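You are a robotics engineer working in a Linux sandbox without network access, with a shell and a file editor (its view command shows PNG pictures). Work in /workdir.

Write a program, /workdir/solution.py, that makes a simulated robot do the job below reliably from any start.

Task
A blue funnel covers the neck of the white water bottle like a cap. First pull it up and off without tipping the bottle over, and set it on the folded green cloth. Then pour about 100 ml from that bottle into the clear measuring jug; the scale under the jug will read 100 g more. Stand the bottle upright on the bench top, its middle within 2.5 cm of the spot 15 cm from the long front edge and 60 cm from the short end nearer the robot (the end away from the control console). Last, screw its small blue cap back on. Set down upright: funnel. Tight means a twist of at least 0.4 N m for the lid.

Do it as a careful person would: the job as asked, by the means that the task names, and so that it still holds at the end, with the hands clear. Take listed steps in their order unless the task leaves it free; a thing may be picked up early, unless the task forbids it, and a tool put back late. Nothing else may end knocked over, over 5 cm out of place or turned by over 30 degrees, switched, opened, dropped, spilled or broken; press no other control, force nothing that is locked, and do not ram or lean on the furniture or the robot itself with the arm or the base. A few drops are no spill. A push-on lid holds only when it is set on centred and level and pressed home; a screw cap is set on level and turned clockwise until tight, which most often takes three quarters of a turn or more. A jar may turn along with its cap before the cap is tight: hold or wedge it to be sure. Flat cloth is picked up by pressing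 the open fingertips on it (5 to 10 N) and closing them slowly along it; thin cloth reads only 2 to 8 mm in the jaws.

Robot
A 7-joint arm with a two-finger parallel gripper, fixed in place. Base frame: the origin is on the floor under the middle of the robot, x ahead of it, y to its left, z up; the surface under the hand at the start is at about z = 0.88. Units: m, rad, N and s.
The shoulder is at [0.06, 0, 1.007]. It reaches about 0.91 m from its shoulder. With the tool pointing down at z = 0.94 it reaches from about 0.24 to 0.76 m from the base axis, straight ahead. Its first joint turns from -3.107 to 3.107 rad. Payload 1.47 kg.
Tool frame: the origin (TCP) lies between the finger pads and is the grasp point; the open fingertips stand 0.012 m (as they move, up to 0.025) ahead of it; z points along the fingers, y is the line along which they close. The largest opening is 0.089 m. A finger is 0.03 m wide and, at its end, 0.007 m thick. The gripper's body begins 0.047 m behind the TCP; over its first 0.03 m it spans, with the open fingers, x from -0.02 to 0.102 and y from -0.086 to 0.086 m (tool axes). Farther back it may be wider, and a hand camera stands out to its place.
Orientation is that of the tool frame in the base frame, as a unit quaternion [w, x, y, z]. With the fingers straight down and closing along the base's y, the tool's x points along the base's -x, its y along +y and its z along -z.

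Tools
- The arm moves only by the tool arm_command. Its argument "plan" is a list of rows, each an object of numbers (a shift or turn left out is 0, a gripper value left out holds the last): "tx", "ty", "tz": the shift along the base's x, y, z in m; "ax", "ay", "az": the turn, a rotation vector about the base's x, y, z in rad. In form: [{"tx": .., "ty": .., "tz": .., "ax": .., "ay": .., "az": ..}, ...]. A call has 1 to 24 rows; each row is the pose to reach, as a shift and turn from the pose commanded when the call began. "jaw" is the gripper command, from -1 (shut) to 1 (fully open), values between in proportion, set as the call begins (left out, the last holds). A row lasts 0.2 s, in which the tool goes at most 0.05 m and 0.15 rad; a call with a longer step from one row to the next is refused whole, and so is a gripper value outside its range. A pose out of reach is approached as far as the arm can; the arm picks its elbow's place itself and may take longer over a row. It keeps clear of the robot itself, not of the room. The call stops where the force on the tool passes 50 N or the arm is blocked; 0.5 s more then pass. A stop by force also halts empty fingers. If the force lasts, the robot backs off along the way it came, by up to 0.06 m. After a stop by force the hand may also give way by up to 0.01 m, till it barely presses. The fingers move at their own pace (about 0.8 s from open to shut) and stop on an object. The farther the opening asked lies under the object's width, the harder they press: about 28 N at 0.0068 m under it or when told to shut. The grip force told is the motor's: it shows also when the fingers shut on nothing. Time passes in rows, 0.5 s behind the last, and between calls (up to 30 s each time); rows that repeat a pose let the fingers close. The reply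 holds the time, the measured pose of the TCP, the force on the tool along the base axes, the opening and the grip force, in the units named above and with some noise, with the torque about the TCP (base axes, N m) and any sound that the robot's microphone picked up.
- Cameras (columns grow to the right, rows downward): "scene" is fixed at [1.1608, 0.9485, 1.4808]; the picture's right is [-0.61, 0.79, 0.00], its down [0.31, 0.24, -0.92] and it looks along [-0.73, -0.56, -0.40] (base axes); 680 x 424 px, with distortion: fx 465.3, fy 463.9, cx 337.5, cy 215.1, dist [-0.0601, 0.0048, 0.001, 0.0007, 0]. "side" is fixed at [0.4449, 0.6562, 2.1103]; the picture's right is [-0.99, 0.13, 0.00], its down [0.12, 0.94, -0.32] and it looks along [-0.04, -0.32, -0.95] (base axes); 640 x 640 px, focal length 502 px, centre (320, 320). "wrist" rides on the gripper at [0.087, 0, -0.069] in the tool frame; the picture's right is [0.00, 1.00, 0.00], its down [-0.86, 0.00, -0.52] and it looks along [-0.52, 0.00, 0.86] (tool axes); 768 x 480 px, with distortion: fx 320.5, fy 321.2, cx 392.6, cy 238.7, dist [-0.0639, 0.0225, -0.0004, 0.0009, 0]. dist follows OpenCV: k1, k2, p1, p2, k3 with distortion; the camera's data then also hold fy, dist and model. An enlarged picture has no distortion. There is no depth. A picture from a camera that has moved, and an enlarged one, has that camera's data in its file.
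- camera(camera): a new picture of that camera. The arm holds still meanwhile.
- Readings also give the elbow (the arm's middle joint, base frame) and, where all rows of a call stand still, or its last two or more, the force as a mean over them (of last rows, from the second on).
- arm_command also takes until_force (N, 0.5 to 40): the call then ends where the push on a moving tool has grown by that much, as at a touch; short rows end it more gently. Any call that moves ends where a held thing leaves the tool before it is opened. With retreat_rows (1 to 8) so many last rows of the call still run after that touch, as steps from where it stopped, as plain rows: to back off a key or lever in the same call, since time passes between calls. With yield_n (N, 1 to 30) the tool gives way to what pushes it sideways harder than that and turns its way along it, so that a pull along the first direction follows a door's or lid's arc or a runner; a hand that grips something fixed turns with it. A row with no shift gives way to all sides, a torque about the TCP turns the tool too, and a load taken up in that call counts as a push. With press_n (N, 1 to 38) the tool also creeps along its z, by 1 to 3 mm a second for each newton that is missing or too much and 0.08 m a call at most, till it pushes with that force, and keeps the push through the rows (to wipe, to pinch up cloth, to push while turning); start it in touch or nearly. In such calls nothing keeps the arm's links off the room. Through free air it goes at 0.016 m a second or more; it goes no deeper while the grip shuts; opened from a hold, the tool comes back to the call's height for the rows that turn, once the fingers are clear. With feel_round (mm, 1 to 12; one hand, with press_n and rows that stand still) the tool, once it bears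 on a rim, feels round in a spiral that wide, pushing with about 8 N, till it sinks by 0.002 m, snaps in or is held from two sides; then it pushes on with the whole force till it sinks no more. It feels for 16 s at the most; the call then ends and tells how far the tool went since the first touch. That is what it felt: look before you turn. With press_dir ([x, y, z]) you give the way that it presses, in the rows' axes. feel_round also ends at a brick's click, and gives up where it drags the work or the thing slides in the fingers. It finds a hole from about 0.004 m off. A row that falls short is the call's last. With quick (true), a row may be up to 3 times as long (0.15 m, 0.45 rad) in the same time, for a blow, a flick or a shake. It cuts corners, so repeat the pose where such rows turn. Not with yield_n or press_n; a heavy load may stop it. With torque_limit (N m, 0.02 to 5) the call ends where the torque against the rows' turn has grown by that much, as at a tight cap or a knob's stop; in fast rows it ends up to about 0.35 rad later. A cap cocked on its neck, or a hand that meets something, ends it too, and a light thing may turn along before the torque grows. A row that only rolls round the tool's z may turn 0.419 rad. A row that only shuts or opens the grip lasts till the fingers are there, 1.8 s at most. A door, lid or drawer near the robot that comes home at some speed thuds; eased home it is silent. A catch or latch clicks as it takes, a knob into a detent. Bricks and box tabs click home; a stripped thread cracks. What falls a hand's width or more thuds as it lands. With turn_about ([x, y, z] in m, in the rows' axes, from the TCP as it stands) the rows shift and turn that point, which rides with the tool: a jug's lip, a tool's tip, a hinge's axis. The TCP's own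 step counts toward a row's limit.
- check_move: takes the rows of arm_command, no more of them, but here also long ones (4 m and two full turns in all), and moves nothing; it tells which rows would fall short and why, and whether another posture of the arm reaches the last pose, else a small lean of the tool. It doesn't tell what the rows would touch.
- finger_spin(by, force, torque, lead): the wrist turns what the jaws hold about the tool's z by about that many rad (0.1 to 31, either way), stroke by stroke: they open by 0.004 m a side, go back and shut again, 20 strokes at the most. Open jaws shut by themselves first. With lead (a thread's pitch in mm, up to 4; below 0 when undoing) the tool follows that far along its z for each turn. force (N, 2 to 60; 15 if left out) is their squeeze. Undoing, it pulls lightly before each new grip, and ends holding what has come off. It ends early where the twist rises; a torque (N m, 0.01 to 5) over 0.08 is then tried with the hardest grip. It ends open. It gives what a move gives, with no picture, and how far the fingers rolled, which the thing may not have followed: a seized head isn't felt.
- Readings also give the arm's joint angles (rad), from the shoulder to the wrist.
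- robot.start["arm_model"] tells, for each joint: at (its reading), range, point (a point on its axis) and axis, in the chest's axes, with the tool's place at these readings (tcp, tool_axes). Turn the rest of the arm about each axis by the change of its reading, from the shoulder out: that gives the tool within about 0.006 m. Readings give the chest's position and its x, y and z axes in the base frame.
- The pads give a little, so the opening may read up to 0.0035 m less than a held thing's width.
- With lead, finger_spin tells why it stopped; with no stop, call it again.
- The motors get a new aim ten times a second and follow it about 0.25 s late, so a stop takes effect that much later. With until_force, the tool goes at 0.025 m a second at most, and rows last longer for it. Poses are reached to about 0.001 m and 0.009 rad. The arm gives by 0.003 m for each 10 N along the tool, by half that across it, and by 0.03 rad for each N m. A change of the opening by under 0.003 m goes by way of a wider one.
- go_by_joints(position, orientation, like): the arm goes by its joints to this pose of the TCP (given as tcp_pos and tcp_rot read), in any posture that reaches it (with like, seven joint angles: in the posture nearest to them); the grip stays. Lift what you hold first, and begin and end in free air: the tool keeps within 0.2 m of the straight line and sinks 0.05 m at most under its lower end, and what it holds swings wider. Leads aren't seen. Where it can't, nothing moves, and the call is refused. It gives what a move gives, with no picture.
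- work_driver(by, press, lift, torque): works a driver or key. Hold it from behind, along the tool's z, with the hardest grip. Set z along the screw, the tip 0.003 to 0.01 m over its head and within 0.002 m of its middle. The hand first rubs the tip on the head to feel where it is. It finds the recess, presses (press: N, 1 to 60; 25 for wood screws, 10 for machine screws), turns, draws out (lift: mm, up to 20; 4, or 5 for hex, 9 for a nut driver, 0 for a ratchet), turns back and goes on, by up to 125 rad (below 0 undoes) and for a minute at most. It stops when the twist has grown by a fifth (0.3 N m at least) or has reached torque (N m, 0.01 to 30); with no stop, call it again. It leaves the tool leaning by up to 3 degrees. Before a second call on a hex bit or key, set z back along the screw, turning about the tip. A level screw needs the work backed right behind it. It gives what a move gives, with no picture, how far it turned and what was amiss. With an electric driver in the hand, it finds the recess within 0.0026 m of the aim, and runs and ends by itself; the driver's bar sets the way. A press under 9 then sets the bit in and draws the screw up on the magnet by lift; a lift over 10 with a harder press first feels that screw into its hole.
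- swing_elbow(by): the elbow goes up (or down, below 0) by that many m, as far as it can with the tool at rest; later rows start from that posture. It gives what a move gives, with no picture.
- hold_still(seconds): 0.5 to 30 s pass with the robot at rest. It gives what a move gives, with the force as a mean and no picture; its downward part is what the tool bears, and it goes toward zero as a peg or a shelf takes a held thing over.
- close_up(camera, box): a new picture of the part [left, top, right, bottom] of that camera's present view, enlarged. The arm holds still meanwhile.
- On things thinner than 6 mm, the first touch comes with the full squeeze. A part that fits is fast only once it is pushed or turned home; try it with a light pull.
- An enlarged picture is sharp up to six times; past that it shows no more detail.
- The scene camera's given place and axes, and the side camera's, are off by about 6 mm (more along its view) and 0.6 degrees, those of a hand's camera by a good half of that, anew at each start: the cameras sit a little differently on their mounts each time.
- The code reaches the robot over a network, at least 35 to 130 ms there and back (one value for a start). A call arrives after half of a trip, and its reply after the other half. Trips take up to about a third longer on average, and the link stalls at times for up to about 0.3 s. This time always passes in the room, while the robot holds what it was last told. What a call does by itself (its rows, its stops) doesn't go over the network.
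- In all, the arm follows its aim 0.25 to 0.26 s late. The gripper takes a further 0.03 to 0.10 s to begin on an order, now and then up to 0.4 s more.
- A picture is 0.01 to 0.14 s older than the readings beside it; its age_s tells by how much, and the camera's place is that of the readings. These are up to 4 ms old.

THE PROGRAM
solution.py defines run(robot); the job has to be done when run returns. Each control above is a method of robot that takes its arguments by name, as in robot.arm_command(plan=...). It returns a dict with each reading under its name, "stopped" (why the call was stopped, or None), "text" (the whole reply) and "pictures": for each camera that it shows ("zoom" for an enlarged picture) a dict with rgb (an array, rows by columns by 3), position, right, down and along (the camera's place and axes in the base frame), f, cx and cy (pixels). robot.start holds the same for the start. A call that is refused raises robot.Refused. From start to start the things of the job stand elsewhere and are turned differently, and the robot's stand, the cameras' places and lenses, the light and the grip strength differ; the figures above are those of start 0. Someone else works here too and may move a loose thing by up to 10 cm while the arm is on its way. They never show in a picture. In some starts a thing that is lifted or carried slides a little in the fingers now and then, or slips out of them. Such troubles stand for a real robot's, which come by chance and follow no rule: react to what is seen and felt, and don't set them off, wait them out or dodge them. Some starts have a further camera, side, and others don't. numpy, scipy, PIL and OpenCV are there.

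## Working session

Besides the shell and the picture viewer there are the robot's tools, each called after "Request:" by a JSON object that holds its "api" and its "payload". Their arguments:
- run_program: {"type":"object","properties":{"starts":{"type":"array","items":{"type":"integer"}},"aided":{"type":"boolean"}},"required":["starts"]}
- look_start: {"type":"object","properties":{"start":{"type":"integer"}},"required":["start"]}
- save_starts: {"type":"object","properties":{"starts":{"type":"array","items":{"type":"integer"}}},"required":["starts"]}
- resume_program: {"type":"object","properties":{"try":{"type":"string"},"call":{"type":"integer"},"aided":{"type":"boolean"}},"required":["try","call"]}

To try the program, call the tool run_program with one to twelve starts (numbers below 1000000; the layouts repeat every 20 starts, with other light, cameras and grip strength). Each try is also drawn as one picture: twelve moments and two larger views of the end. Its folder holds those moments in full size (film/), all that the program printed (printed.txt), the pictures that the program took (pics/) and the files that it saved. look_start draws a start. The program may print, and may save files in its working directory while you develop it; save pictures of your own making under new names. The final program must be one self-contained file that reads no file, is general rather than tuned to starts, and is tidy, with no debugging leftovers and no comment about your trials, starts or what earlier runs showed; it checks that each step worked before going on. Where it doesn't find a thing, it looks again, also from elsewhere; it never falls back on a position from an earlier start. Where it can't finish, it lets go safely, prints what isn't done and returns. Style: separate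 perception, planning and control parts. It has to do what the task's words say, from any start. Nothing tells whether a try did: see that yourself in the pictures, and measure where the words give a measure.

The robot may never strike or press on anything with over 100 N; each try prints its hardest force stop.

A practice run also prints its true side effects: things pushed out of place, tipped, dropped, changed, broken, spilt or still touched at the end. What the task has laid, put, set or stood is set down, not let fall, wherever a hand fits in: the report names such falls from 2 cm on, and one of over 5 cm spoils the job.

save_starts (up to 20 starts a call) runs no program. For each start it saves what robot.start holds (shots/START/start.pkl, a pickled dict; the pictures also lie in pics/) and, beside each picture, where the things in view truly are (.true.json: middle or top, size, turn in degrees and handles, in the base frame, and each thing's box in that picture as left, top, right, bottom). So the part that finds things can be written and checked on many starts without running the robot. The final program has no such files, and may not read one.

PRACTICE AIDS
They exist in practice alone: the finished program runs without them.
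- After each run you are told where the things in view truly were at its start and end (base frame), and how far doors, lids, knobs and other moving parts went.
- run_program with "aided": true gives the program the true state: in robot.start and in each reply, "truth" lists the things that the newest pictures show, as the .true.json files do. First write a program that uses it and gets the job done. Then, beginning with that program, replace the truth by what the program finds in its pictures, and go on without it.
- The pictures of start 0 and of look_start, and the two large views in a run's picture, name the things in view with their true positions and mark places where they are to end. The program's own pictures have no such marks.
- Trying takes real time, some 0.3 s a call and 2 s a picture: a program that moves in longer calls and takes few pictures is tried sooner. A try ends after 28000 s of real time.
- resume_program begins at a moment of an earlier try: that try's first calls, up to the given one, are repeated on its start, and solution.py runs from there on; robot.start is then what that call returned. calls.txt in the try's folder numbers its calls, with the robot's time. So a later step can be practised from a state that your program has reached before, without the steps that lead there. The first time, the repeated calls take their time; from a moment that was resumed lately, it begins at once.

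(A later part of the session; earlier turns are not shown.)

View /workdir/runs/033_start4720/film.png

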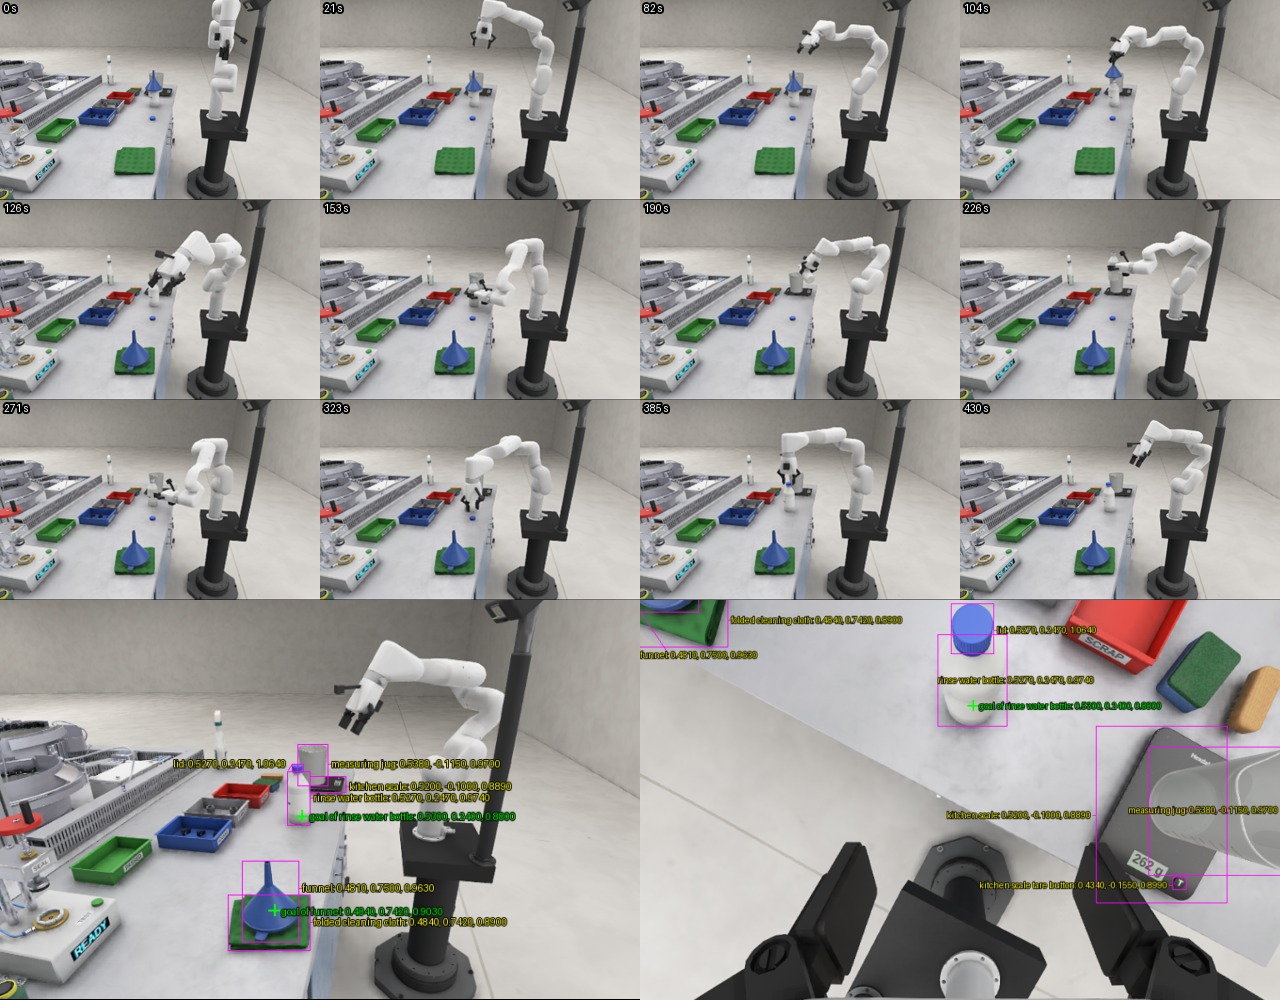

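```bash
cd /workdir; sed -n 620,1180p solution.py
```

```text
def edge_evidence(pictures, centre, angle, along, across):
    """For each offset across, how well the pictures show a straight edge along the angle at the bench's height."""
    grid = level_grid(centre, BENCH_Z, along, across, angle)
    total, views = np.zeros(grid.shape[:2]), np.zeros(grid.shape[:2])
    for picture in pictures:
        shade = np.log(picture.sample(picture.rgb, grid) + 10)
        tones = np.dstack([shade.mean(2), 2 * (shade[..., 2] - shade[..., 0])])
        slope = np.gradient(cv2.GaussianBlur(tones, (3, 5), 0), axis=0)
        steady = norm(cv2.blur(slope, (21, 1)), axis=2)
        busiest = cv2.dilate(cv2.blur(norm(slope, axis=2), (21, 1)), np.ones((5, 1), np.uint8))
        seen = cv2.erode(picture.sees(grid).astype(np.uint8), np.ones((5, 5), np.uint8))
        total += (steady / (busiest + 0.002)) ** 2 * seen
        views += seen
    return np.exp(np.log((total + 0.02) / (views + 0.25)).mean(1))


def main_direction(pictures):
    """The direction, up to quarter turns, in which most level lines run."""
    grid = square_grid(WORK_AREA, BENCH_Z, 0.004)
    votes = np.zeros(180)
    for picture in pictures:
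        gy, gx = np.gradient(cv2.GaussianBlur(picture.sample(picture.grey, grid), (0, 0), 1.5))
        seen = cv2.erode(picture.sees(grid).astype(np.uint8), np.ones((9, 9), np.uint8)) > 0
        votes += np.histogram(np.arctan2(gy, gx)[seen] % (np.pi / 2), 180, (0, np.pi / 2),
                              weights=np.minimum(np.hypot(gx, gy), 8)[seen])[0]
    votes = sum(np.roll(votes, shift) for shift in range(-3, 4))
    return (votes.argmax() + 0.5) * np.pi / 360


def find_bench(pictures, things):
    """The bench's corner at the near short end, the way along the front edge and the way inward; or None.

    The front edge runs between the robot and the things on the bench, and the short end lies beyond them.
    """
    things = np.array([at_height(thing, 0) for thing in things])
    quarters = main_direction(pictures) + np.arange(4) * np.pi / 2
    inward = max(quarters, key=lambda angle: (things @ heading(angle)).min())
    best = (0.0, None, None)
    for angle in inward - np.pi / 2 + rad(np.arange(-2, 2.1, 0.25)):
        span = things @ heading(angle)
        offsets = np.arange(0.12, (things @ heading(angle + np.pi / 2)).min() - 0.02, 0.002)
        if len(offsets) < 10:
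            return None
        stretch = np.arange(span.min() - 0.1, span.max() + 0.1, 0.004)
        evidence = edge_evidence(pictures, np.zeros(3), angle, stretch, offsets)
        best = max(best, (evidence.max(), angle, offsets[evidence.argmax()]), key=lambda entry: entry[0])
    front_evidence, angle, front = best
    if front_evidence < 0.3:
        return None
    inward, left = heading(angle + np.pi / 2), -heading(angle)
    offsets = np.arange(-1.0, 1.0, 0.002)
    evidence = edge_evidence(pictures, front * inward, angle + np.pi / 2, np.arange(0.01, 0.45, 0.004), offsets)
    span = things @ left
    evidence[(offsets > span.min() - 0.08) & (offsets < span.max() + 0.08)] = 0
    end = offsets[evidence.argmax()]
    if evidence.max() < 0.35:
        return None
    return at_height(front * inward + end * left, BENCH_Z), left * np.sign(span.mean() - end), inward


# ======================================================================================
# Planning: where the arm can go
# ======================================================================================

# Balls that fill the hand, in the tool frame: x, y, z and radius.
HAND_BALLS = np.array([[0, 0, -0.13, 0.045], [0, 0, -0.09, 0.04], [0.045, 0, -0.08, 0.03], [0.08, 0, -0.075, 0.028],
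                       [0.075, 0.03, -0.075, 0.025], [0.075, -0.03, -0.075, 0.025],
                       [0, 0.055, -0.06, 0.028], [0, -0.055, -0.06, 0.028]])


@dataclass
class Room:
    """What the arm must keep off: the bench behind its front edge, and things as (middle of the top, radius)."""
    things: list
    corner: np.ndarray = None
    inward: np.ndarray = None

    def clearance(self, centres, radii):
        over = centres[:, 2] - BENCH_Z - SCALE_HEIGHT / 2
        before = -1.0 if self.corner is None else (self.corner - centres) @ self.inward
        gaps = [np.maximum(over, before)]
        for top, radius in self.things:
            beside, above = norm(centres[:, :2] - top[:2], axis=1) - radius, centres[:, 2] - top[2]
            gaps.append(np.hypot(np.maximum(beside, 0), np.maximum(above, 0)))
        return (np.min(gaps, axis=0) - radii).min()


@dataclass
class Way:
    """A route (poses joined by straight moves) that serves a choice, with its least margin and its end postures."""
    choice: object
    route: list
    margin: float
    first: np.ndarray
    last: np.ndarray


class ArmModel:
    """The arm's kinematics, to judge routes before going them."""

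    def __init__(self, start):
        model, chest = start["arm_model"], np.array(start["chest position"])
        self.rest, self.limits = np.array(model["at"]), np.array(model["range"])
        self.points = np.array(model["point"]) + chest
        self.directions = np.array(model["axis"]) / norm(model["axis"], axis=1)[:, None]
        self.tcp, self.tool = np.array(model["tcp"]) + chest, np.array(model["tool_axes"]).T
        self.shoulder = self.points[1]

    def radial(self, point):
        return bearing(point - self.shoulder)

    def forward(self, joints):
        """The tool's pose, the joints' places and the Jacobian (turns weighted as at 0.3 m)."""
        rotation, shift = np.eye(3), np.zeros(3)
        points, directions = np.empty((7, 3)), np.empty((7, 3))
        for i, angle in enumerate(joints - self.rest):
            points[i], directions[i] = rotation @ self.points[i] + shift, rotation @ self.directions[i]
            rotation = rotation @ turn(self.directions[i] * angle)
            shift = points[i] - rotation @ self.points[i]
        tcp = rotation @ self.tcp + shift
        jacobian = np.vstack([np.cross(directions, tcp - points).T, 0.3 * directions.T])
        return (tcp, rotation @ self.tool), points, jacobian

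    def solve(self, pose, joints, easing=0):
        """Joints for a pose, or None. For some rounds the elbow is eased upward and the joints off their limits."""
        for attempt in range(easing + 15):
            (tcp, tool), points, jacobian = self.forward(joints)
            error = np.r_[pose[0] - tcp, 0.3 * turn_vector(pose[1] @ tool.T)]
            if attempt >= easing and np.abs(error).max() < 1e-3:
                return joints
            inverse = jacobian.T @ np.linalg.inv(jacobian @ jacobian.T + 1e-4 * np.eye(6))
            change = inverse @ error
            if attempt < easing:
                wish = np.clip(joints, self.limits[:, 0] + 0.5, self.limits[:, 1] - 0.5) - joints
                wish[:3] += np.cross(jacobian[3:, :3].T / 0.3, points[3] - points[:3])[:, 2]
                change += wish - inverse @ jacobian @ wish
            change *= min(1.0, 0.4 / (np.abs(change).max() + 1e-9))
            joints = np.clip(joints + change, self.limits[:, 0] + 0.03, self.limits[:, 1] - 0.03)
        return None

    def postures(self, pose):
        """Elbow-up postures for a pose, with the wrist bent down, left and right."""
        found = []
        for side in (0, 1, -1):
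            joints = np.array([self.radial(pose[0]) + 0.6 * side, -0.2, 0.0, 2.0, -1.4 * side, 1.3, 0.0])
            tool = self.forward(joints)[0][1]
            joints[6] = bearing(tool.T @ pose[1][:, 0])
            joints = self.solve(pose, joints, easing=25)
            if joints is not None and all(np.abs(joints - other).max() > 0.5 for other in found):
                found.append(joints)
        return found

    def margin(self, joints, room):
        """1 or more for a posture with ample room, 0 or less for one that won't do."""
        (tcp, tool), points, _ = self.forward(joints)
        elbow, wrist = points[3], points[5]
        centres = np.vstack([np.linspace(elbow, wrist, 6), points[6], tcp + HAND_BALLS[:, :3] @ tool.T])
        radii = np.r_[np.full(7, 0.055), HAND_BALLS[:, 3]]
        trunk = np.minimum(self.shoulder, at_height(self.shoulder, 0) + centres[5:, 2:] * UP)
        off_things = room.clearance(centres, radii) / 0.025
        off_trunk = (norm(centres[5:] - trunk, axis=1) - radii[5:] - 0.08).min() / 0.03
        off_limits = np.abs(self.limits - joints[:, None]).min() / 0.25
        elbow_bent, wrist_bent = (joints[3] - 0.3) / 0.3, 0.2 + abs(joints[5]) / 0.5
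        return min(off_things, off_trunk, off_limits, elbow_bent, wrist_bent)

    def follow(self, joints, route, room):
        """The least margin along a route that begins in this posture, and the last posture."""
        least, pose = np.inf, self.forward(joints)[0]
        for goal in route:
            for pose in steps_between(pose, goal, 0.05, 0.2):
                joints = self.solve(pose, joints, easing=1)
                least = -1.0 if joints is None else min(least, self.margin(joints, room))
                if least <= 0:
                    return least, None
        return least, joints

    def judged(self, options, room, joints=None):
        """Each (choice, route) as a Way, begun in the given posture or else in each posture at its first pose.

        An option's third item, if it has one, is the most margin that it may count with.
        """
        for choice, route, *most in options:
            for first in self.postures(route[0]) if joints is None else [joints]:
                margin, last = self.follow(first, route, room)
                yield Way(choice, route, min([margin, *most]), first, last)


def best_first(ways):
    """The ways that will do: those with ample margin in the given order, then the rest by their margin."""
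    tight = []
    for way in ways:
        if way.margin >= 1:
            yield way
        elif way.margin > 0:
            tight.append(way)
    yield from sorted(tight, key=lambda way: -way.margin)


# ======================================================================================
# Planning: the poses of the job
# ======================================================================================

FUNNEL_GRIP_HEIGHT, FUNNEL_CARRY_LIFT = 0.11, 0.088
BOTTLE_GRIP_HEIGHT, BOTTLE_GRIP_PITCH, BOTTLE_CARRY_LIFT = 0.09, rad(5), 0.175
FINGERTIP = 0.0225
CAP_GRIP_HEIGHT = FINGERTIP + 0.004
UPRIGHT_REACH = 0.53


def raised(pose, z):
    return at_height(pose[0], max(pose[0][2], z)), pose[1]


def drawn_in(model, pose, reach):
    """The pose shifted toward the shoulder, as seen from above, till it lies within this reach."""
    return shifted(pose, -heading(model.radial(pose[0])) * max(apart(pose[0], model.shoulder) - reach, 0.0))


def survey_poses(model):
    """Views over all that lies ahead, then views with the wrist rolled, which show up errors of the camera's mount."""
    foot = at_height(model.shoulder, BENCH_Z)
    wide = [(foot + 0.36 * heading(azimuth) + 0.5 * UP, tool_axes(azimuth, rad(45))) for azimuth in rad([-45, 65, 10])]
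    middle = foot + 0.42 * heading(rad(10)) + 0.4 * UP, tool_axes(rad(10), rad(80))
    return wide + [rolled(middle, angle) for angle in rad([-90, 90, 155])]


def view_options(model, target, distance, lowest, swing=0):
    """Poses, none under the lowest height, that aim the tool and so the camera at a target."""
    for pitch in rad([60, 75, 45, 30]):
        for azimuth in around(model.radial(target) + rad(swing), 0, 25, -25):
            pose = backed((target, tool_axes(azimuth, pitch)), max(distance, (lowest - target[2]) / np.sin(pitch)))
            yield pose, [pose]


def search_targets(model, last_seen):
    """Places to aim at, each with a swing of the view: round where a thing was last seen, then all over the bench."""
    if last_seen is not None:
        yield from ((last_seen, swing) for swing in (0, 50, -50))
    for radius in (0.5, 0.75):
        for azimuth in rad([0, 35, -35, 70, -70, 100]):
            yield at_height(model.shoulder, BENCH_Z) + radius * heading(azimuth), 0


def funnel_grip(foot, azimuth, pitch):
    return foot + UP * FUNNEL_GRIP_HEIGHT, tool_axes(azimuth, pitch)


def funnel_put_options(model, cloth, pitch):
    """Ways to the cloth that begin where it shows beyond the held funnel, and ways to leave it.

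    On a cloth at the end of the arm's reach, the funnel goes to the nearer side.
    """
    foot = cloth - heading(model.radial(cloth)) * np.clip(apart(cloth, model.shoulder) - 0.86, 0.0, 0.015)
    for azimuth in around(model.radial(cloth), 0, -15, 15, -30, 30):
        pose = funnel_grip(foot, azimuth, pitch)
        lookout = shifted(pose, (FUNNEL_SEAT + FUNNEL_CARRY_LIFT - CLOTH_HEIGHT) * UP - 0.2 * heading(azimuth))
        yield pose, [lookout, shifted(pose, 0.06 * UP - 0.03 * heading(azimuth)), shifted(pose, 0.02 * UP), pose,
                     backed(pose, 0.16)]


def funnel_pick_options(model, foot, cloth, safe_z):
    """Grips on the spout, each with the way there and on to the cloth."""
    for pitch in rad([40, 33, 47, 26, 55, 15]):
        for azimuth in around(model.radial(foot), 0, -20, 20, -40, 40, -60, 60):
            grip = funnel_grip(foot, azimuth, pitch)
            far, lifted = backed(grip, 0.15), shifted(grip, FUNNEL_CARRY_LIFT * UP)
            onward = next(funnel_put_options(model, cloth, pitch))[1]
            yield grip, [raised(far, safe_z), far, backed(grip, 0.07), grip, lifted] + onward


@dataclass
class BottleHold:
    """How the bottle sits in the hand: its ring in the tool frame, and the tool's pitch that holds it upright."""
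    ring: np.ndarray
    pitch: float

    @classmethod
    def intended(cls):
        ring = UP * (RING_HEIGHT - BOTTLE_GRIP_HEIGHT) + 0.004 * heading(0.0)
        return cls(ring @ tool_axes(0.0, BOTTLE_GRIP_PITCH), BOTTLE_GRIP_PITCH)

    def upright(self, foot, azimuth):
        axes = tool_axes(azimuth, self.pitch)
        return foot + UP * RING_HEIGHT - axes @ self.ring, axes

    def tilted(self, lip, azimuth, toward, tilt):
        tip = turn(np.cross(UP, heading(toward)) * tilt)
        axes = tip @ tool_axes(azimuth, self.pitch)
        ring = lip - tip @ (UP * (BOTTLE_HEIGHT - RING_HEIGHT) + NECK_RADIUS * heading(toward))
        return ring - axes @ self.ring, axes

    def masked(self, picture):
        up = picture.tool @ tool_axes(0.0, self.pitch)[2]
        return picture.hiding(BOTTLE_PROFILE, picture.tcp + picture.tool @ self.ring - up * RING_HEIGHT, up)


@dataclass
class Pour:
    """A way to pour: the bottle tips along toward, while the tool points to one side of that, along azimuth."""
    jug: np.ndarray
    front: np.ndarray
    toward: float
    azimuth: float

    def pose(self, hold, tilt):
        stages = rad([0, 45, 60, 70])
        over = 0.048 + np.interp(tilt, stages, [0.15, 0.08, 0.025, 0.0])
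        short = 0.012 + np.interp(tilt, stages, [0.1, 0.05, 0.0, 0.0])
        lip = self.jug + 0.018 * self.front - short * heading(self.toward) + over * UP
        return hold.tilted(lip, self.azimuth, self.toward, tilt)

    def way(self, hold, start, end):
        count = int(np.ceil(abs(end - start) / rad(10)))
        return [self.pose(hold, tilt) for tilt in np.linspace(start, end, max(count, 1) + 1)[1:]]

    def lookout(self, hold):
        """Where the jug shows beside the upright bottle."""
        side = self.azimuth + rad(60) * np.sign(self.toward - self.azimuth)
        return hold.upright(at_height(self.jug - 0.2 * heading(side), BENCH_Z + BOTTLE_CARRY_LIFT), self.azimuth)

    def route(self, hold):
        return [self.lookout(hold), self.pose(hold, 0.0)] + self.way(hold, 0.0, rad(95))

    def shows(self, hold, picture, display):
        """Whether the display's digits stay in view past the bottle and the jug while the water runs."""
        middle, along = display
        digits = level_grid(middle, middle[2], np.array([-0.031, 0.014]), np.array([-0.012, 0.014]), along)
        for tilt in rad([76, 88]):
            view = hold.masked(picture.as_from(self.pose(hold, tilt)))
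            gaps = outline_gaps(view.place, view.rays(view.project(digits)), self.jug - UP * JUG_HEIGHT, JUG_PROFILE)
            if not view.sees(digits).all() or gaps.min() < 0:
                return False
        return True


def pour_options(hold, jug, display, picture):
    """Ways to pour from the display's side of the scale; a way that hides the display is a last resort."""
    front = -heading(display[1] + np.pi / 2)
    angles = [(-55, 28), (-65, 28), (-45, 28), (-65, 20), (-35, 36), (-25, 40), (-15, 45), (5, -42), (-5, -50),
              (20, -40), (40, -28), (-75, 28), (-85, 28)]
    pours = [Pour(jug, front, *around(bearing(-front), toward, toward + side)) for toward, side in angles]
    return [(pour, pour.route(hold), np.inf if pour.shows(hold, picture, display) else 0.45) for pour in pours]


def bottle_put_options(model, hold, foot):
    """Ways to stand the held bottle at a place and to leave it; gone backwards, they pick it up."""
    for azimuth in around(model.radial(foot), -55, 55, -40, 40, -70, 70, -25, 25, -85, 85, 0):
        pose = hold.upright(foot, azimuth)
        back = backed(pose, 0.11)
        yield pose, [shifted(pose, UP * BOTTLE_CARRY_LIFT), pose, backed(pose, 0.075),
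                     shifted(back, UP * 0.12), shifted(back, UP * 0.21)]


def bottle_pick_ways(model, room, foot, spot, pours):
    """Ways to the bottle from which the arm can go on, without a change of posture, to a pour and to the spot."""
    hold = BottleHold.intended()
    for pour in model.judged(pours, room):
        if pour.margin > 0:
            pick, put = [next(best_first(model.judged(bottle_put_options(model, hold, place), room, pour.first)), None)
                         for place in (foot, spot)]
            if pick and put:
                yield Way(pick.choice, pick.route[::-1] + pour.route + [pour.route[0]] + put.route,
                          min(pour.margin, pick.margin, put.margin), pick.last, put.last)


def bottle_repick_options(model, foot, spot):
    """Ways to pick the bottle up and stand it on the spot."""
    hold = BottleHold.intended()
    for (grip, leave), (_, put) in zip(bottle_put_options(model, hold, foot), bottle_put_options(model, hold, spot)):
        yield grip, leave[::-1] + put


def cap_grip(foot, azimuth, pitch=np.pi / 2):
    """The pose for the cap. A leaning tool keeps its fingertips as far off the bench as an upright one."""
    axes = tool_axes(azimuth, pitch)
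    tips = foot + UP * (CAP_GRIP_HEIGHT - FINGERTIP) + (0.01 * UP + 0.006 * heading(azimuth)) * np.cos(pitch)
    return tips - FINGERTIP * axes[:, 2], axes


def cap_pick_options(model, foot, safe_z):
    """Grips from straight above, each reached by way of two opposite views."""
    for offset in rad([90, -90, 60, -60, 120, -120, 30, -30, 150, -150]):
        grip = cap_grip(foot, model.radial(foot) + offset)
        above = raised(grip, BENCH_Z + BOTTLE_HEIGHT + 0.035)
        views = [rolled(above, angle * np.sign(offset)) for angle in rad([180, 90, 0])]
        yield grip, [drawn_in(model, raised(views[0], safe_z), UPRIGHT_REACH)] + views + [backed(grip, 0.06), grip]


def over_neck_options(model, foot, safe_z):
    """The way down to two opposite views of the bottle's top, which leaves the wrist wound back for screwing."""
    above = foot + (BOTTLE_HEIGHT + 0.03) * UP
    views = [cap_grip(above, azimuth) for azimuth in around(model.radial(foot), -30, 60, 150)]
    yield views[-1], [drawn_in(model, raised(views[0], safe_z), UPRIGHT_REACH)] + views


def cap_shift_options(model, foot, place, safe_z):
    """Grips, leaning ones too, that take the cap to another place on the bench."""
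    for pitch in rad([90, 60, 45]):
        for azimuth in around(model.radial(foot), 0, -45, 45, -90, 90, -135, 135):
            grip, put = cap_grip(foot, azimuth, pitch), cap_grip(place, azimuth, pitch)
            far = backed(grip, 0.17)
            yield grip, [raised(far, safe_z), far, backed(grip, 0.07), grip,
                         shifted(grip, 0.015 * UP), shifted(put, 0.015 * UP), backed(put, 0.17)]


def free_place(model, room, start, taken):
    """A place in easy reach in the bench's front strip, a short straight way from start, well off the taken places."""
    def leeway(place):
        nearest = min(apart(point, other) - min(apart(start, other), 0.1) for other in taken
                      for point in np.linspace(start, place, 10))
        return min(min(apart(place, other) for other in taken), 0.15) + 5 * min(nearest, 0) - 0.1 * apart(place, start)

    def excess(place):
        return max(abs((place - room.corner) @ room.inward - 0.135) - 0.085, apart(place, model.shoulder) - 0.6, 0)

    places = [start + reach * heading(rad(angle)) for reach in (0.06, 0.1, 0.14, 0.18) for angle in range(0, 360, 15)]
    return max(places, key=lambda place: leeway(place) - 10 * excess(place))


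# ======================================================================================
# Control
# ======================================================================================

MOST_ROWS = 24
FULL_OPENING = 0.089
ARM_GIVE = 0.0003


class Arm:
    """Moves the arm to absolute poses, and keeps the latest readings."""

    def __init__(self, robot):
        self.robot = robot
        self.readings = robot.start

    @property
    def pose(self):
        return pose_of(self.readings)

    @property
    def joints(self):
        return np.array(self.readings["joint angles"])

    @property
    def opening(self):
        return self.readings["gripper_width"]

    @staticmethod
    def _row(change):
        return dict(zip(("tx", "ty", "tz", "ax", "ay", "az"), map(float, change)))

    def _rows(self, poses, origin):
        """Rows for poses; a turn of more than half way round is written as such."""
        rows, rotation = [], np.zeros(3)
        for position, axes in poses:
            short = turn_vector(axes @ origin[1].T)
            rotation = min(short, short - 2 * np.pi * unit(short), key=lambda option: norm(option - rotation))
            rows.append(self._row(np.r_[position - origin[0], rotation]))
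        return rows

    def is_at(self, pose, distance, angle):
        return norm(self.pose[0] - pose[0]) < distance and norm(turn_vector(self.pose[1] @ pose[1].T)) < angle

    def send(self, route, step=0.045, angle=0.14, settle=0, **options):
        """Goes along a route as far as it can; gives the reason if the robot stopped it."""
        origin, path = self.pose, []
        for start, end in zip([origin] + route, route):
            path += steps_between(start, end, step, angle)
        path += route[-1:] * settle
        for first in range(0, len(path), MOST_ROWS):
            part = path[first:first + MOST_ROWS]
            self.readings = self.robot.arm_command(plan=self._rows(part, origin), **options)
            if self.readings["stopped"] or not self.is_at(part[-1], 0.015, 0.1):
                break
            origin = part[-1]
        return self.readings["stopped"]

    def move(self, *route, step=0.045, angle=0.14, settle=2, **options):
        stopped = self.send(list(route), step, angle, settle, **options)
        if not stopped and self.is_at(route[-1], 0.015, 0.1) and not self.is_at(route[-1], 0.005, 0.05):
            self.rest(0.5)
            stopped = self.send(list(route[-1:]), step, angle, settle, **options)
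        if stopped or not self.is_at(route[-1], 0.005, 0.05):
            raise Trouble(f"a move did not arrive ({stopped or 'out of reach'})")

    def creep(self, *route):
        """A slow move that gives up at the lightest touch."""
        self.move(*route, step=0.005, until_force=2.5)

    def trim(self, pose):
        """Goes to a pose, and again until the tool stands as near to it as the joints allow."""
        for _ in range(4):
            self.move(pose, step=0.02)
            if apart(self.pose[0], pose[0]) < 0.0005:
                break

    def touch_down(self, depth, force):
        """Sinks until the hand or what it holds meets something; tells whether it did."""
        return bool(self.send([shifted(self.pose, -depth * UP)], step=0.002, until_force=force))

    def can_go(self, route):
        return "every row is in reach" in self.robot.check_move(plan=self._rows(route[:MOST_ROWS], self.pose))["text"]

    def jump(self, pose, joints):
        """Goes to a pose and posture by the joints; tells whether it got there."""
        x, y, z, w = Rotation.from_matrix(pose[1]).as_quat().tolist()
        try:
            self.readings = self.robot.go_by_joints(position=pose[0].tolist(), orientation=[w, x, y, z],
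                                                    like=joints.tolist())
        except self.robot.Refused:
            return False
        self.rest(0.5)
        return self.is_at(pose, 0.01, 0.05)

    def rest(self, seconds):
        """Holds still; gives the mean force on the tool."""
        self.readings = self.robot.hold_still(seconds=seconds)
        return np.array(self.readings["mean force"])

    def set_jaws(self, opening):
        self.readings = self.robot.arm_command(plan=[{}] * 3, jaw=2 * opening / FULL_OPENING - 1)
        return self.opening

    def ease_sideways(self):
        """Gives way to a sideways push, such as a grip that closed off centre."""
        push = at_height(self.rest(0.5), 0.0)
        if norm(push) > 1.0:
            self.send([shifted(self.pose, np.clip(ARM_GIVE * push, -0.003, 0.003))], settle=1)

    def twist(self, angle, pace, axis=-UP, **options):
        """Turns the downward tool clockwise by pace a row; tells whether the torque limit ended the turn."""
        turns = np.linspace(0, angle, int(abs(angle) / pace) + 2)[1:]
        self.readings = self.robot.arm_command(plan=[self._row(np.r_[0, 0, 0, axis * a]) for a in turns], **options)
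        return "torque" in (self.readings["stopped"] or "")

    def wind_back(self, wrist):
        """Turns the free, downward tool till the last joint reads this angle."""
        self.twist(wrist - self.joints[6], 0.35)

    def twist_gripped(self, angle, force, torque):
        """Turns what the jaws hold while pressing on it; tells whether it met the torque."""
        self.readings = self.robot.arm_command(plan=[{}] * 5, press_n=force)
        met = self.twist(angle, 0.25, press_n=force, torque_limit=torque)
        while (push := self.readings["ft_force"][2]) > 4.0:
            self.readings = self.robot.arm_command(plan=[{"tz": min(2 * ARM_GIVE * push, 0.02)}] * 2)
        return met

    def twist_pressed(self, angle, force, torque):
        """Turns what the upright fingertips touch by pressing hard on it; tells whether it met the torque.

        The arm bends under the load, so the commanded pose has to lead the tool, both in place and in lean.
        """
        axis, lead, wanted = self.pose[1][:, 2], np.zeros(6), np.r_[-0.007 * UP, 0, 0, 0]
        for _ in range(10):
            push = self._change(wanted - lead)
            lead, lean = wanted, np.cross(self.pose[1][:, 2], -UP)
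            if self.readings["stopped"]:
                return False
            if push[2] < 3.0 or (abs(push[2] - force) < 1.0 and norm(push[:2]) < 1.5 and norm(lean) < 0.012):
                break
            next_force = min(force, push[2] + 12, (push[2] + 2 * force) / 3)
```

```bash
cd /workdir; sed -n 1180,1765p solution.py
```

```text
            next_force = min(force, push[2] + 12, (push[2] + 2 * force) / 3)
            wanted = (lead + np.r_[ARM_GIVE * push[:2], 0, lean]) * min(next_force / push[2], 2.5)
        met = self.twist(angle, 0.04, turn(lead[3:]) @ axis, torque_limit=torque)
        if not self.readings["stopped"]:
            self._change(-lead)
        return met

    def _change(self, by):
        """Shifts and turns the commanded pose; gives the force on the tool after it."""
        self.readings = self.robot.arm_command(plan=[self._row(by * share) for share in (0.33, 0.67, 1, 1, 1, 1)])
        return np.array(self.readings.get("mean force", self.readings["ft_force"]))


class Eye:
    """Takes pictures with the wrist camera."""

    def __init__(self, robot, arm):
        self.robot, self.arm = robot, arm
        self.latest = Picture(robot.start["pictures"]["wrist"], robot.start, np.zeros(9))

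    def look(self):
        reply = self.robot.camera(camera="wrist")
        self.latest = Picture(reply["pictures"]["wrist"], self.arm.readings, self.latest.mount)
        return self.latest

    def zoom(self, point, radius):
        """An enlarged picture of what lies within radius of a point."""
        view = self.latest.as_from(self.arm.pose)
        rim = view.project(point + radius * np.vstack([np.eye(3), -np.eye(3)]))
        half = view.size / 2 * np.clip((np.ptp(rim, axis=0) / view.size).max(), 1 / 6, 0.95)
        middle = np.clip(view.project(point), half, view.size - half)
        reply = self.robot.close_up(camera="wrist", box=np.r_[middle - half, middle + half].astype(int).tolist())
        return Picture(reply["pictures"]["zoom"], self.arm.readings, view.mount, view.balance)


# ======================================================================================
# The job
# ======================================================================================

GRIP_WIDTHS = {"funnel": (0.008, 0.026), "bottle": (0.064, 0.076), "cap": (0.029, 0.038)}
FINDERS = {"funnel": find_funnel, "cloth": find_cloth, "cap": find_cap, "bottle": find_bottle,
           "capped bottle": find_capped_bottle}
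CARRY_LIFTS = {"funnel": FUNNEL_CARRY_LIFT, "bottle": BOTTLE_CARRY_LIFT, "cap": 0.03}
CAP_OPENING, PRESS_OPENING = 0.053, 0.014
SPOT_TOLERANCE = 0.012
GRAMS_PER_NEWTON = 1000 / 9.81


class Job:
    """The steps. Each begins by looking and ends by checking, so that it can be run again after trouble."""

    def __init__(self, robot):
        self.robot = robot
        self.arm = Arm(robot)
        self.eye = Eye(robot, self.arm)
        self.model = ArmModel(robot.start)
        self.places = {}
        self.bench = self.spot = self.display = None
        self.held = self.home = None
        self.hold = self.pitch_error = self.cap_in_hand = None
        self.empty_reading = self.full_weight = None

    # ---------------------------------------------------------------- getting about

    def room(self, without=()):
        shapes = {"funnel": (FUNNEL_HEIGHT, 0.02), "bottle": (CAPPED_HEIGHT, BOTTLE_RADIUS), "jug": (0.0, 0.072)}
        things = [(self.places[name] + height * UP, radius) for name, (height, radius) in shapes.items()
                  if name in self.places and name not in without]
        return Room(things) if self.bench is None else Room(things, self.bench[0], self.bench[2])

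    @property
    def safe_z(self):
        """The height from which the arm may swing by its joints."""
        return 0.11 + max([top[2] for top, _ in self.room().things], default=BENCH_Z + FUNNEL_SEAT + FUNNEL_HEIGHT)

    def rise(self):
        position, axes = self.arm.pose
        if position[2] < self.safe_z - 0.01:
            routes = [[raised((position, axes), self.safe_z - 0.07),
                       (at_height(position - inward * heading(self.model.radial(position)), self.safe_z), axes)]
                      for inward in (0.0, 0.06, 0.12, -0.06)]
            self.arm.move(*next(filter(self.arm.can_go, routes), routes[0]))

    def enter(self, ways):
        """Swings the empty hand to the beginning of the best way that the arm can really go."""
        self.rise()
        for way in islice(best_first(ways), 10):
            if self.arm.jump(way.route[0], way.first) and (len(way.route) == 1 or self.arm.can_go(way.route[1:])):
                return way
        raise Trouble("no way found for the arm")

    def choose(self, options):
        """The best way on from the present posture."""
        for way in best_first(self.model.judged(options, self.room(without=[self.held]), self.arm.joints)):
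            if self.arm.can_go(way.route):
                return way
        raise Trouble(f"no way found for the arm with the {self.held}")

    # ---------------------------------------------------------------- looking

    def view(self, target, distance=0.24, swing=0):
        self.enter(self.model.judged(view_options(self.model, target, distance, self.safe_z, swing), self.room()))
        return self.eye.look()

    def search(self, name, find, last_seen=None):
        """Looks from one place after another until find gives something."""
        for target, swing in search_targets(self.model, last_seen):
            try:
                found = find([self.view(target, swing=swing)])
            except Trouble:
                continue
            if found is not None:
                return found
        raise Trouble(f"the {name} was not found")

    def locate(self, name):
        self.places[name] = self.search(name, FINDERS[name], self.places.get(name))
        return self.places[name]

    def survey(self):
        """Calibrates the camera and finds the things and the bench's edges."""
        pictures = [self.eye.latest]
        for pose in survey_poses(self.model):
            if any(self.arm.jump(pose, joints) for joints in self.model.postures(pose)):
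                pictures.append(self.eye.look())
        calibrate_mount(pictures)
        for name in ("funnel", "cloth", "cap"):
            found = FINDERS[name](pictures)
            self.places[name] = self.locate(name) if found is None else found
        self.places["bottle"] = at_height(self.places["funnel"], BENCH_Z)
        self.display = find_display(pictures) or self.search("scale", find_display)
        self.places["jug"] = at_height(self.plate(), BENCH_Z + SCALE_HEIGHT + JUG_HEIGHT)

        def find_edges(more):
            pictures.extend(more)
            return find_bench(pictures, self.places.values())

        self.bench = find_edges([]) or self.search("bench's corner", find_edges, self.display[0])
        corner, along, inward = self.bench
        self.spot = corner + SPOT_FROM_END * along + SPOT_FROM_FRONT * inward

    def plate(self):
        middle, along = self.display
        return middle + DISPLAY_TO_PLATE * heading(along + np.pi / 2)

    # ---------------------------------------------------------------- picking up and setting down

    def approach(self, name, ways_to, stages):
        """Goes along the first stages of a way to a thing, looking at each; starts over if it is not where it was.

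        Gives the way, shifted to where the thing was last seen.
        """
        for _ in range(5):
            planned = self.places[name]
            way = self.enter(ways_to(planned))
            shift = np.zeros(3)
            for stage, pose in enumerate(way.route[:stages]):
                if stage:
                    pose = shifted(pose, shift)
                    (self.arm.creep if pose[0][2] < BENCH_Z + BOTTLE_HEIGHT else self.arm.move)(pose)
                seen = FINDERS[name]([self.eye.look()])
                if seen is None or norm(seen - planned) > 0.015:
                    break
                self.places[name], shift = seen, seen - planned
            else:
                return [shifted(pose, shift) for pose in way.route]
            if stage:
                self.arm.move(*way.route[stage - 1::-1])
            self.places[name] = self.locate(name) if seen is None else seen
        raise Trouble(f"the {name} could not be approached")

    def grip(self, name):
        self.home = self.arm.pose
        self.arm.set_jaws(0.0)
        self.held = name
        self.check_grip()
        self.arm.ease_sideways()

    def check_grip(self):
        least, most = GRIP_WIDTHS[self.held]
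        if not least < self.arm.opening < most:
            raise Trouble(f"the {self.held} is not in the hand")

    def carry(self, *route):
        self.arm.move(*route, step=0.03, angle=0.1)
        self.check_grip()

    def release(self):
        self.arm.set_jaws(CAP_OPENING if self.held == "cap" else FULL_OPENING)
        self.held = None

    def lower(self, pose):
        """Lowers the held thing at a pose until it is borne; gives how far above the pose that was."""
        self.carry(shifted(pose, 0.02 * UP))
        if not self.arm.touch_down(0.04, 5.0 if self.held == "bottle" else 2.5):
            raise Trouble(f"the {self.held} met nothing to stand on")
        return self.arm.pose[0][2] - pose[0][2]

    def put_back(self):
        """Carries the held thing back, climbing as it goes, and lowers it where it was taken from."""
        if apart(self.arm.pose[0], self.home[0]) > 0.01:
            first = shifted(self.arm.pose, 0.03 * UP)
            last = raised(shifted(self.home, CARRY_LIFTS[self.held] * UP), first[0][2])
            self.arm.move(first, *[raised(pose, min(last[0][2], first[0][2] + 0.018 * number))
                                   for number, pose in enumerate(steps_between(first, last, 0.02, 0.1), 1)])
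        if self.arm.pose[0][2] > self.home[0][2] + 0.05:
            self.arm.move(shifted(self.home, 0.05 * UP), step=0.03)
        self.arm.touch_down(self.arm.pose[0][2] - self.home[0][2] + 0.015, 3.0)

    def let_go(self):
        """Sets down what is in the hand, and draws the hand clear."""
        if self.held and GRIP_WIDTHS[self.held][0] < self.arm.opening:
            self.put_back()
        self.release()
        if self.arm.pose[0][2] < self.safe_z - 0.01:
            self.arm.send([backed(self.arm.pose, 0.08)], step=0.02)
        self.rise()
        self.arm.set_jaws(FULL_OPENING)

    # ---------------------------------------------------------------- the funnel

    def move_funnel(self):
        def ways_to(foot):
            options = funnel_pick_options(self.model, foot, self.places["cloth"], self.safe_z)
            return self.model.judged(options, self.room(without=["funnel"]))

        self.locate("cloth")
        self.locate("funnel")
        route = self.approach("funnel", ways_to, 3)
        if self.places["funnel"][2] > BENCH_Z + FUNNEL_SEAT / 2:
            self.places["bottle"] = at_height(self.places["funnel"], BENCH_Z)
        self.arm.creep(route[3])
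        self.grip("funnel")
        self.carry(raised(self.arm.pose, route[4][0][2]))

        pitch = np.arcsin(-self.arm.pose[1][2, 2])
        for _ in range(4):
            planned = self.places["cloth"]
            way = self.choose(funnel_put_options(self.model, planned, pitch))
            self.places["cloth"] = self.sight_cloth(way.route[0])
            if apart(self.places["cloth"], planned) < 0.012:
                break
        else:
            raise Trouble("the cloth does not stay put")
        self.carry(*way.route[:2])
        self.lower(way.choice)
        self.release()
        self.places["funnel"] = way.choice[0] - FUNNEL_GRIP_HEIGHT * UP
        self.arm.move(backed(self.arm.pose, 0.16), step=0.02)
        self.check_funnel()

    def sight_cloth(self, lookout):
        """Where the cloth lies, as seen past the held funnel from the lookout or from near it."""
        ahead = bearing(lookout[1][:, 2])
        for shift in [np.zeros(3)] + [0.1 * heading(angle) for angle in around(ahead, 180, 90, -90)]:
            if self.arm.can_go([shifted(lookout, shift)]):
                self.carry(shifted(lookout, shift))
                seen = find_cloth([self.eye.look()])
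                if seen is not None:
                    return seen
        raise Trouble("the cloth is not seen from the funnel")

    def check_funnel(self):
        picture = self.eye.look()
        for name in ("funnel", "cloth"):
            seen = FINDERS[name]([picture])
            self.places[name] = self.locate(name) if seen is None else seen
        if apart(self.places["funnel"], self.places["cloth"]) > CLOTH_SIDE / 2 - FUNNEL_RADIUS + 0.005:
            raise Trouble("the funnel is not on the cloth")

    # ---------------------------------------------------------------- the bottle

    def pick_bottle(self, ways_to):
        route = self.approach("bottle", ways_to, 3)
        self.arm.creep(route[3])
        self.grip("bottle")
        self.pitch_error = None
        self.check_hold()
        self.carry(shifted(self.arm.pose, 0.03 * UP))
        self.check_hold()
        self.carry(raised(self.arm.pose, route[4][0][2]))
        self.check_hold()

    def check_hold(self, slide=0.012):
        """Sees how the bottle sits in the hand now; gives the picture with the bottle masked out."""
        picture = self.eye.look()
        found = find_held_ring(picture, BOTTLE_GRIP_PITCH)
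        if found is None:
            raise Trouble("the bottle is not seen in the hand")
        if self.pitch_error is None:
            self.pitch_error = found[1] - np.arcsin(-picture.tool[2, 2])
        self.hold = BottleHold(found[0], found[1] - self.pitch_error)
        if self.hold.ring[0] < BottleHold.intended().ring[0] - slide:
            raise Trouble("the bottle has slid down in the fingers")
        return self.hold.masked(picture)

    def read_jug(self, pictures):
        """Where the jug stands, with the scale read anew; or None."""
        jug = find_jug(pictures, self.plate())
        picture = self.eye.zoom(self.display[0], 0.05)
        self.display = find_display([picture]) or find_display(pictures) or self.display
        reading = read_scale(picture, self.display)
        if jug is None or reading is None:
            return None
        if self.empty_reading is None:
            self.empty_reading = reading
        return jug

    def pour_water(self):
        self.places["jug"] = self.search("jug on its scale", self.read_jug, self.places["jug"])
        self.locate("bottle")

        def ways_to(foot):
            pours = pour_options(BottleHold.intended(), self.places["jug"], self.display, self.eye.latest)
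            return bottle_pick_ways(self.model, self.room(without=["bottle"]), foot, self.spot, pours)

        self.pick_bottle(ways_to)
        for _ in range(4):
            pour = self.choose(pour_options(self.hold, self.places["jug"], self.display, self.eye.latest)).choice
            self.carry(pour.lookout(self.hold))
            seen = find_jug([self.check_hold()], self.plate())
            if seen is None:
                raise Trouble("the jug is not seen from the bottle")
            self.places["jug"] = seen
            if apart(seen, pour.jug) < 0.01:
                return self.tip_out(pour)
        raise Trouble("the jug does not stay put")

    def poured(self):
        """Grams poured: by the scale where it can be read, else by what the bottle has lost in weight."""
        reading = read_scale(self.eye.zoom(self.display[0], 0.045), self.display)
        weight = -self.arm.rest(8.0 if reading is None else 0.5)[2]
        lost = (self.full_weight - weight) * GRAMS_PER_NEWTON
        if reading is None:
            return lost
        if abs(reading - self.empty_reading - lost) > 70:
            raise Trouble("the scale does not gain what the bottle loses")
        return reading - self.empty_reading

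    def tip_out(self, pour):
        """Tips the bottle step by step, allowing for the water that is still to come, until enough is in the jug."""
        grams_per_degree, flow_lag, stream_push = 20.0, 3.0, 3.0
        tilt = rad(60)
        self.carry(pour.pose(self.hold, 0.0), *pour.way(self.hold, 0.0, tilt))
        try:
            if self.full_weight is None:
                self.full_weight = -self.arm.rest(12.0)[2]
            self.check_hold()
            while (grams := self.poured()) < POUR_GRAMS - 4:
                first, rate = grams, 0.0
                while grams + 0.8 * rate < POUR_GRAMS + stream_push * min(rate, 1.0):
                    to_come = POUR_GRAMS + stream_push + 4 - grams - flow_lag * rate
                    still_dry = grams < first + 2 and to_come > 60
                    degrees = 2.0 if still_dry else np.clip(0.5 * to_come / grams_per_degree, 0.0, 1.0)
                    tilt += rad(max(degrees, 0.2 if rate < 0.7 else 0.0))
                    if tilt > rad(100):
                        raise Trouble("too little water runs out")
                    before, time = grams, self.arm.readings["clock"]
                    self.arm.move(pour.pose(self.hold, tilt), settle=0)
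                    grams = self.poured()
                    rate = max(grams - before, 0.0) / (self.arm.readings["clock"] - time)
                self.arm.move(pour.pose(self.hold, tilt - rad(5)))
                self.arm.rest(2.0)
                tilt -= rad(1.5)
        finally:
            self.arm.move(*pour.way(self.hold, tilt, 0.0), pour.lookout(self.hold), step=0.03, angle=0.1)
        print(f"The jug has gained {grams:.0f} g.")

    def stand_bottle(self):
        if self.held is None:
            if apart(self.locate("cap"), self.spot) < BOTTLE_RADIUS + CAP_RADIUS + 0.02:
                self.shift_cap()
            self.locate("bottle")
            self.pick_bottle(lambda foot: self.model.judged(bottle_repick_options(self.model, foot, self.spot),
                                                            self.room(without=["bottle"])))
        way = self.choose(bottle_put_options(self.model, self.hold, self.spot))
        azimuth = bearing(way.choice[1][:, 2])
        self.carry(way.route[0], shifted(way.choice, 0.05 * UP))
        self.check_hold(slide=np.inf)
        if self.lower(self.hold.upright(self.spot, azimuth)) > CAP_HEIGHT / 2:
            raise Trouble("something lies on the bottle's spot")
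        self.release()
        self.places["bottle"] = self.spot
        self.arm.move(backed(self.arm.pose, 0.075), step=0.015)
        self.arm.move(*way.route[3:])
        self.check_bottle(find_bottle([self.eye.look()]))

    def check_bottle(self, seen):
        self.places["bottle"] = self.locate("bottle") if seen is None else seen
        if apart(self.places["bottle"], self.spot) > SPOT_TOLERANCE:
            raise Trouble("the bottle is not on its spot")

    # ---------------------------------------------------------------- the cap

    def shift_cap(self):
        """Takes the cap to a place with room round it."""
        taken = [self.spot] + [self.places[name] for name in ("bottle", "funnel", "cloth", "jug")]

        def ways_to(foot):
            options = cap_shift_options(self.model, foot, free_place(self.model, self.room(), foot, taken), self.safe_z)
            return self.model.judged(options, self.room())

        self.arm.set_jaws(CAP_OPENING)
        route = self.approach("cap", ways_to, 3)
        self.arm.creep(route[3])
        self.grip("cap")
        self.carry(route[4], route[5])
        self.arm.touch_down(0.03, 2.5)
        self.release()
        self.places["cap"] = self.places["cap"] + at_height(route[5][0] - route[4][0], 0.0)
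        self.arm.move(route[6], step=0.02)

    def centre_on(self, name, views, height):
        """Where a thing stands, as the mean of two opposite views, in which the camera's errors cancel; or None."""
        seen = []
        for route in views:
            self.arm.move(*route)
            seen.append(FINDERS[name]([self.eye.zoom(self.places[name] + height * UP, 0.045)]))
            if seen[-1] is None or apart(seen[-1], self.places[name]) > 0.012:
                return None
        self.places[name] = np.mean(seen, axis=0)
        return self.places[name]

    def pick_cap(self):
        self.arm.set_jaws(CAP_OPENING)
        for _ in range(4):
            planned = self.locate("cap")
            options = cap_pick_options(self.model, planned, self.safe_z)
            ways = list(islice(best_first(self.model.judged(options, self.room())), 4))
            if not ways:
                self.shift_cap()
                continue
            route = self.enter(ways).route
            foot = self.centre_on("cap", [route[1:2], route[2:4]], CAP_HEIGHT / 2)
            if foot is None:
                continue
            self.arm.move(shifted(route[4], foot - planned))
            seen = find_cap([self.eye.look()])
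            if seen is not None and apart(seen, foot) < 0.005:
                break
            self.arm.move(route[3])
        else:
            raise Trouble("the cap could not be approached")
        self.arm.creep(shifted(route[5], foot - planned + 0.008 * UP))
        if not self.arm.touch_down(0.025, 3.0) or self.arm.pose[0][2] > route[5][0][2] + 0.004:
            raise Trouble("the fingers did not reach the bench beside the cap")
        self.arm.trim((at_height(foot, self.arm.pose[0][2] + CAP_GRIP_HEIGHT - FINGERTIP), route[5][1]))
        self.grip("cap")
        self.cap_in_hand = None
        self.check_held_cap()

    def check_held_cap(self, slide=0.0022):
        """Sees that the cap sits in the hand as when it was gripped; gives the picture and the cap's foot."""
        picture = self.eye.zoom(self.arm.pose[0] - 0.05 * UP, 0.045)
        cap = find_held_cap(picture, self.home[0][2] - BENCH_Z)
        if cap is None:
            raise Trouble("the cap is not seen in its place in the hand")
        if self.cap_in_hand is None:
            self.cap_in_hand = (cap - picture.tcp) @ picture.tool
        if norm((cap - picture.tcp) @ picture.tool - self.cap_in_hand) > slide:
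            raise Trouble("the cap has slid in the fingers")
        return picture, cap

    def aim_cap(self, z, axes):
        """Where the tool must be at height z for the held cap to be right over the neck, as seen from higher up."""
        self.carry(raised(self.arm.pose, z + 0.005))
        self.carry((at_height(self.places["bottle"], z + 0.022), axes))
        picture, cap = self.check_held_cap()
        foot = find_bottle([picture])
        if foot is None:
            raise Trouble("the neck is not seen under the cap")
        self.places["bottle"] = foot
        return at_height(foot + picture.tcp - cap, z)

    def set_cap_on(self):
        """Lowers the cap at one place after another round the neck's middle until it sinks over the rim."""
        if apart(self.locate("bottle"), self.spot) > SPOT_TOLERANCE + 0.003:
            self.stand_bottle()
        self.pick_cap()
        on_rim = self.home[0][2] + BOTTLE_HEIGHT
        axes = tool_axes(self.model.radial(self.places["bottle"]), np.pi / 2)
        for attempt in range(27):
            if attempt % 3 == 0:
                aim = self.aim_cap(on_rim + 0.003, axes)
            self.arm.trim((aim + 0.00045 * np.sqrt(attempt) * heading(2.4 * attempt), axes))
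            if not self.arm.touch_down(0.02, 3.0):
                raise Trouble("the cap did not meet the neck")
            if self.arm.pose[0][2] < on_rim - 0.0055:
                self.check_held_cap(slide=0.003)
                self.release()
                self.places["capped bottle"] = self.places["bottle"]
                return self.arm.move(shifted(self.arm.pose, 0.04 * UP), step=0.015)
            self.arm.move(raised(self.arm.pose, aim[2]), settle=0)
            self.check_grip()
        raise Trouble("the cap does not go over the neck")

    def over_cap(self):
        """Brings the open, upright hand over the middle of the cap on the bottle; gives the cap's top."""
        self.arm.set_jaws(CAP_OPENING)
        for _ in range(4):
            options = over_neck_options(self.model, self.places["capped bottle"], self.safe_z)
            route = self.enter(self.model.judged(options, self.room())).route
            foot = self.centre_on("capped bottle", [route[1:2], route[2:]], CAPPED_HEIGHT - CAP_HEIGHT / 2)
            if foot is not None:
                self.places["bottle"] = foot
                return foot + CAPPED_HEIGHT * UP
            self.places["bottle"] = self.locate("capped bottle")
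        raise Trouble("the cap on the bottle could not be approached")

    def hover(self, top, height):
        """Stands the upright tool with its fingertips at a height over the cap's top."""
        self.arm.trim((top + (FINGERTIP + height) * UP, tool_axes(bearing(self.arm.pose[1][:, 0]), np.pi / 2)))

    def turn_cap(self, top, way):
        """One stroke with the cap between the pads, clockwise for way 1; tells whether the cap went hard."""
        self.arm.wind_back(-2.6 * way)
        self.hover(top, 0.006)
        self.arm.creep(shifted(self.arm.pose, -0.015 * UP))
        self.grip("cap")
        hard = self.arm.twist_gripped(5.2 * way, 20.0, 0.14 if way > 0 else 0.3)
        top = at_height(self.arm.pose[0], top[2])
        if hard and apart(top, self.spot) > SPOT_TOLERANCE + 0.003:
            lifted = shifted(self.arm.pose, 0.03 * UP)
            self.carry(lifted, (at_height(self.spot, lifted[0][2]), lifted[1]))
            self.arm.touch_down(0.05, 5.0)
            self.places["capped bottle"] = self.spot
        self.release()
        self.arm.move(shifted(self.arm.pose, 0.025 * UP), step=0.015)
        return hard

    def run_cap_down(self):
        """Turns the cap until it seats."""
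        top = self.over_cap()
        if not any(self.turn_cap(top, 1) for _ in range(3)):
            raise Trouble("the cap turns without seating")

    def tighten_cap(self):
        """Twists the cap with the fingertips pressed on its top, so that the bottle's foot grips the bench."""
        for margin in (0.05, 0.035, 0.02, 0.01):
            top = self.over_cap()
            self.arm.set_jaws(PRESS_OPENING)
            self.hover(top, 0.007)
            if not self.arm.touch_down(0.012, 3.0):
                raise Trouble("the cap's top is not felt")
            if self.arm.pose[0][2] - FINGERTIP - top[2] > 0.005:
                self.hover(top, 0.012)
                self.arm.set_jaws(CAP_OPENING)
                self.turn_cap(top, -1)
                raise Trouble("the cap sits too high on its thread")
            tight = self.arm.twist_pressed(0.6, 47.0, TIGHT_TORQUE + margin)
            self.hover(at_height(self.arm.pose[0], top[2]), 0.02)
            if tight:
                return
        raise Trouble("the bottle turns before the cap is tight")

    def screw_cap(self):
        self.run_cap_down()
        self.tighten_cap()
        self.arm.set_jaws(FULL_OPENING)
        if apart(self.locate("capped bottle"), self.spot) > SPOT_TOLERANCE + 0.006:
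            raise Trouble("the capped bottle is not on its spot")


def succeeds(what, action):
    try:
        action()
    except Exception as trouble:
        print(f"Trouble as I tried to {what}: {trouble}")
        return False
    return True


def run(robot):
    job = Job(robot)
    steps = [("find the things", job.survey), ("set the funnel on the cloth", job.move_funnel),
             ("pour the water", job.pour_water), ("stand the bottle on its spot", job.stand_bottle),
             ("set the cap on", job.set_cap_on), ("screw the cap tight", job.screw_cap)]
    for number, (what, step) in enumerate(steps):
        for _ in range(6):
            if succeeds(what, step):
                break
            succeeds("let go", job.let_go)
        else:
            print("Not done: " + "; ".join(what for what, _ in steps[number:]))
            return
    print("Done.")
```

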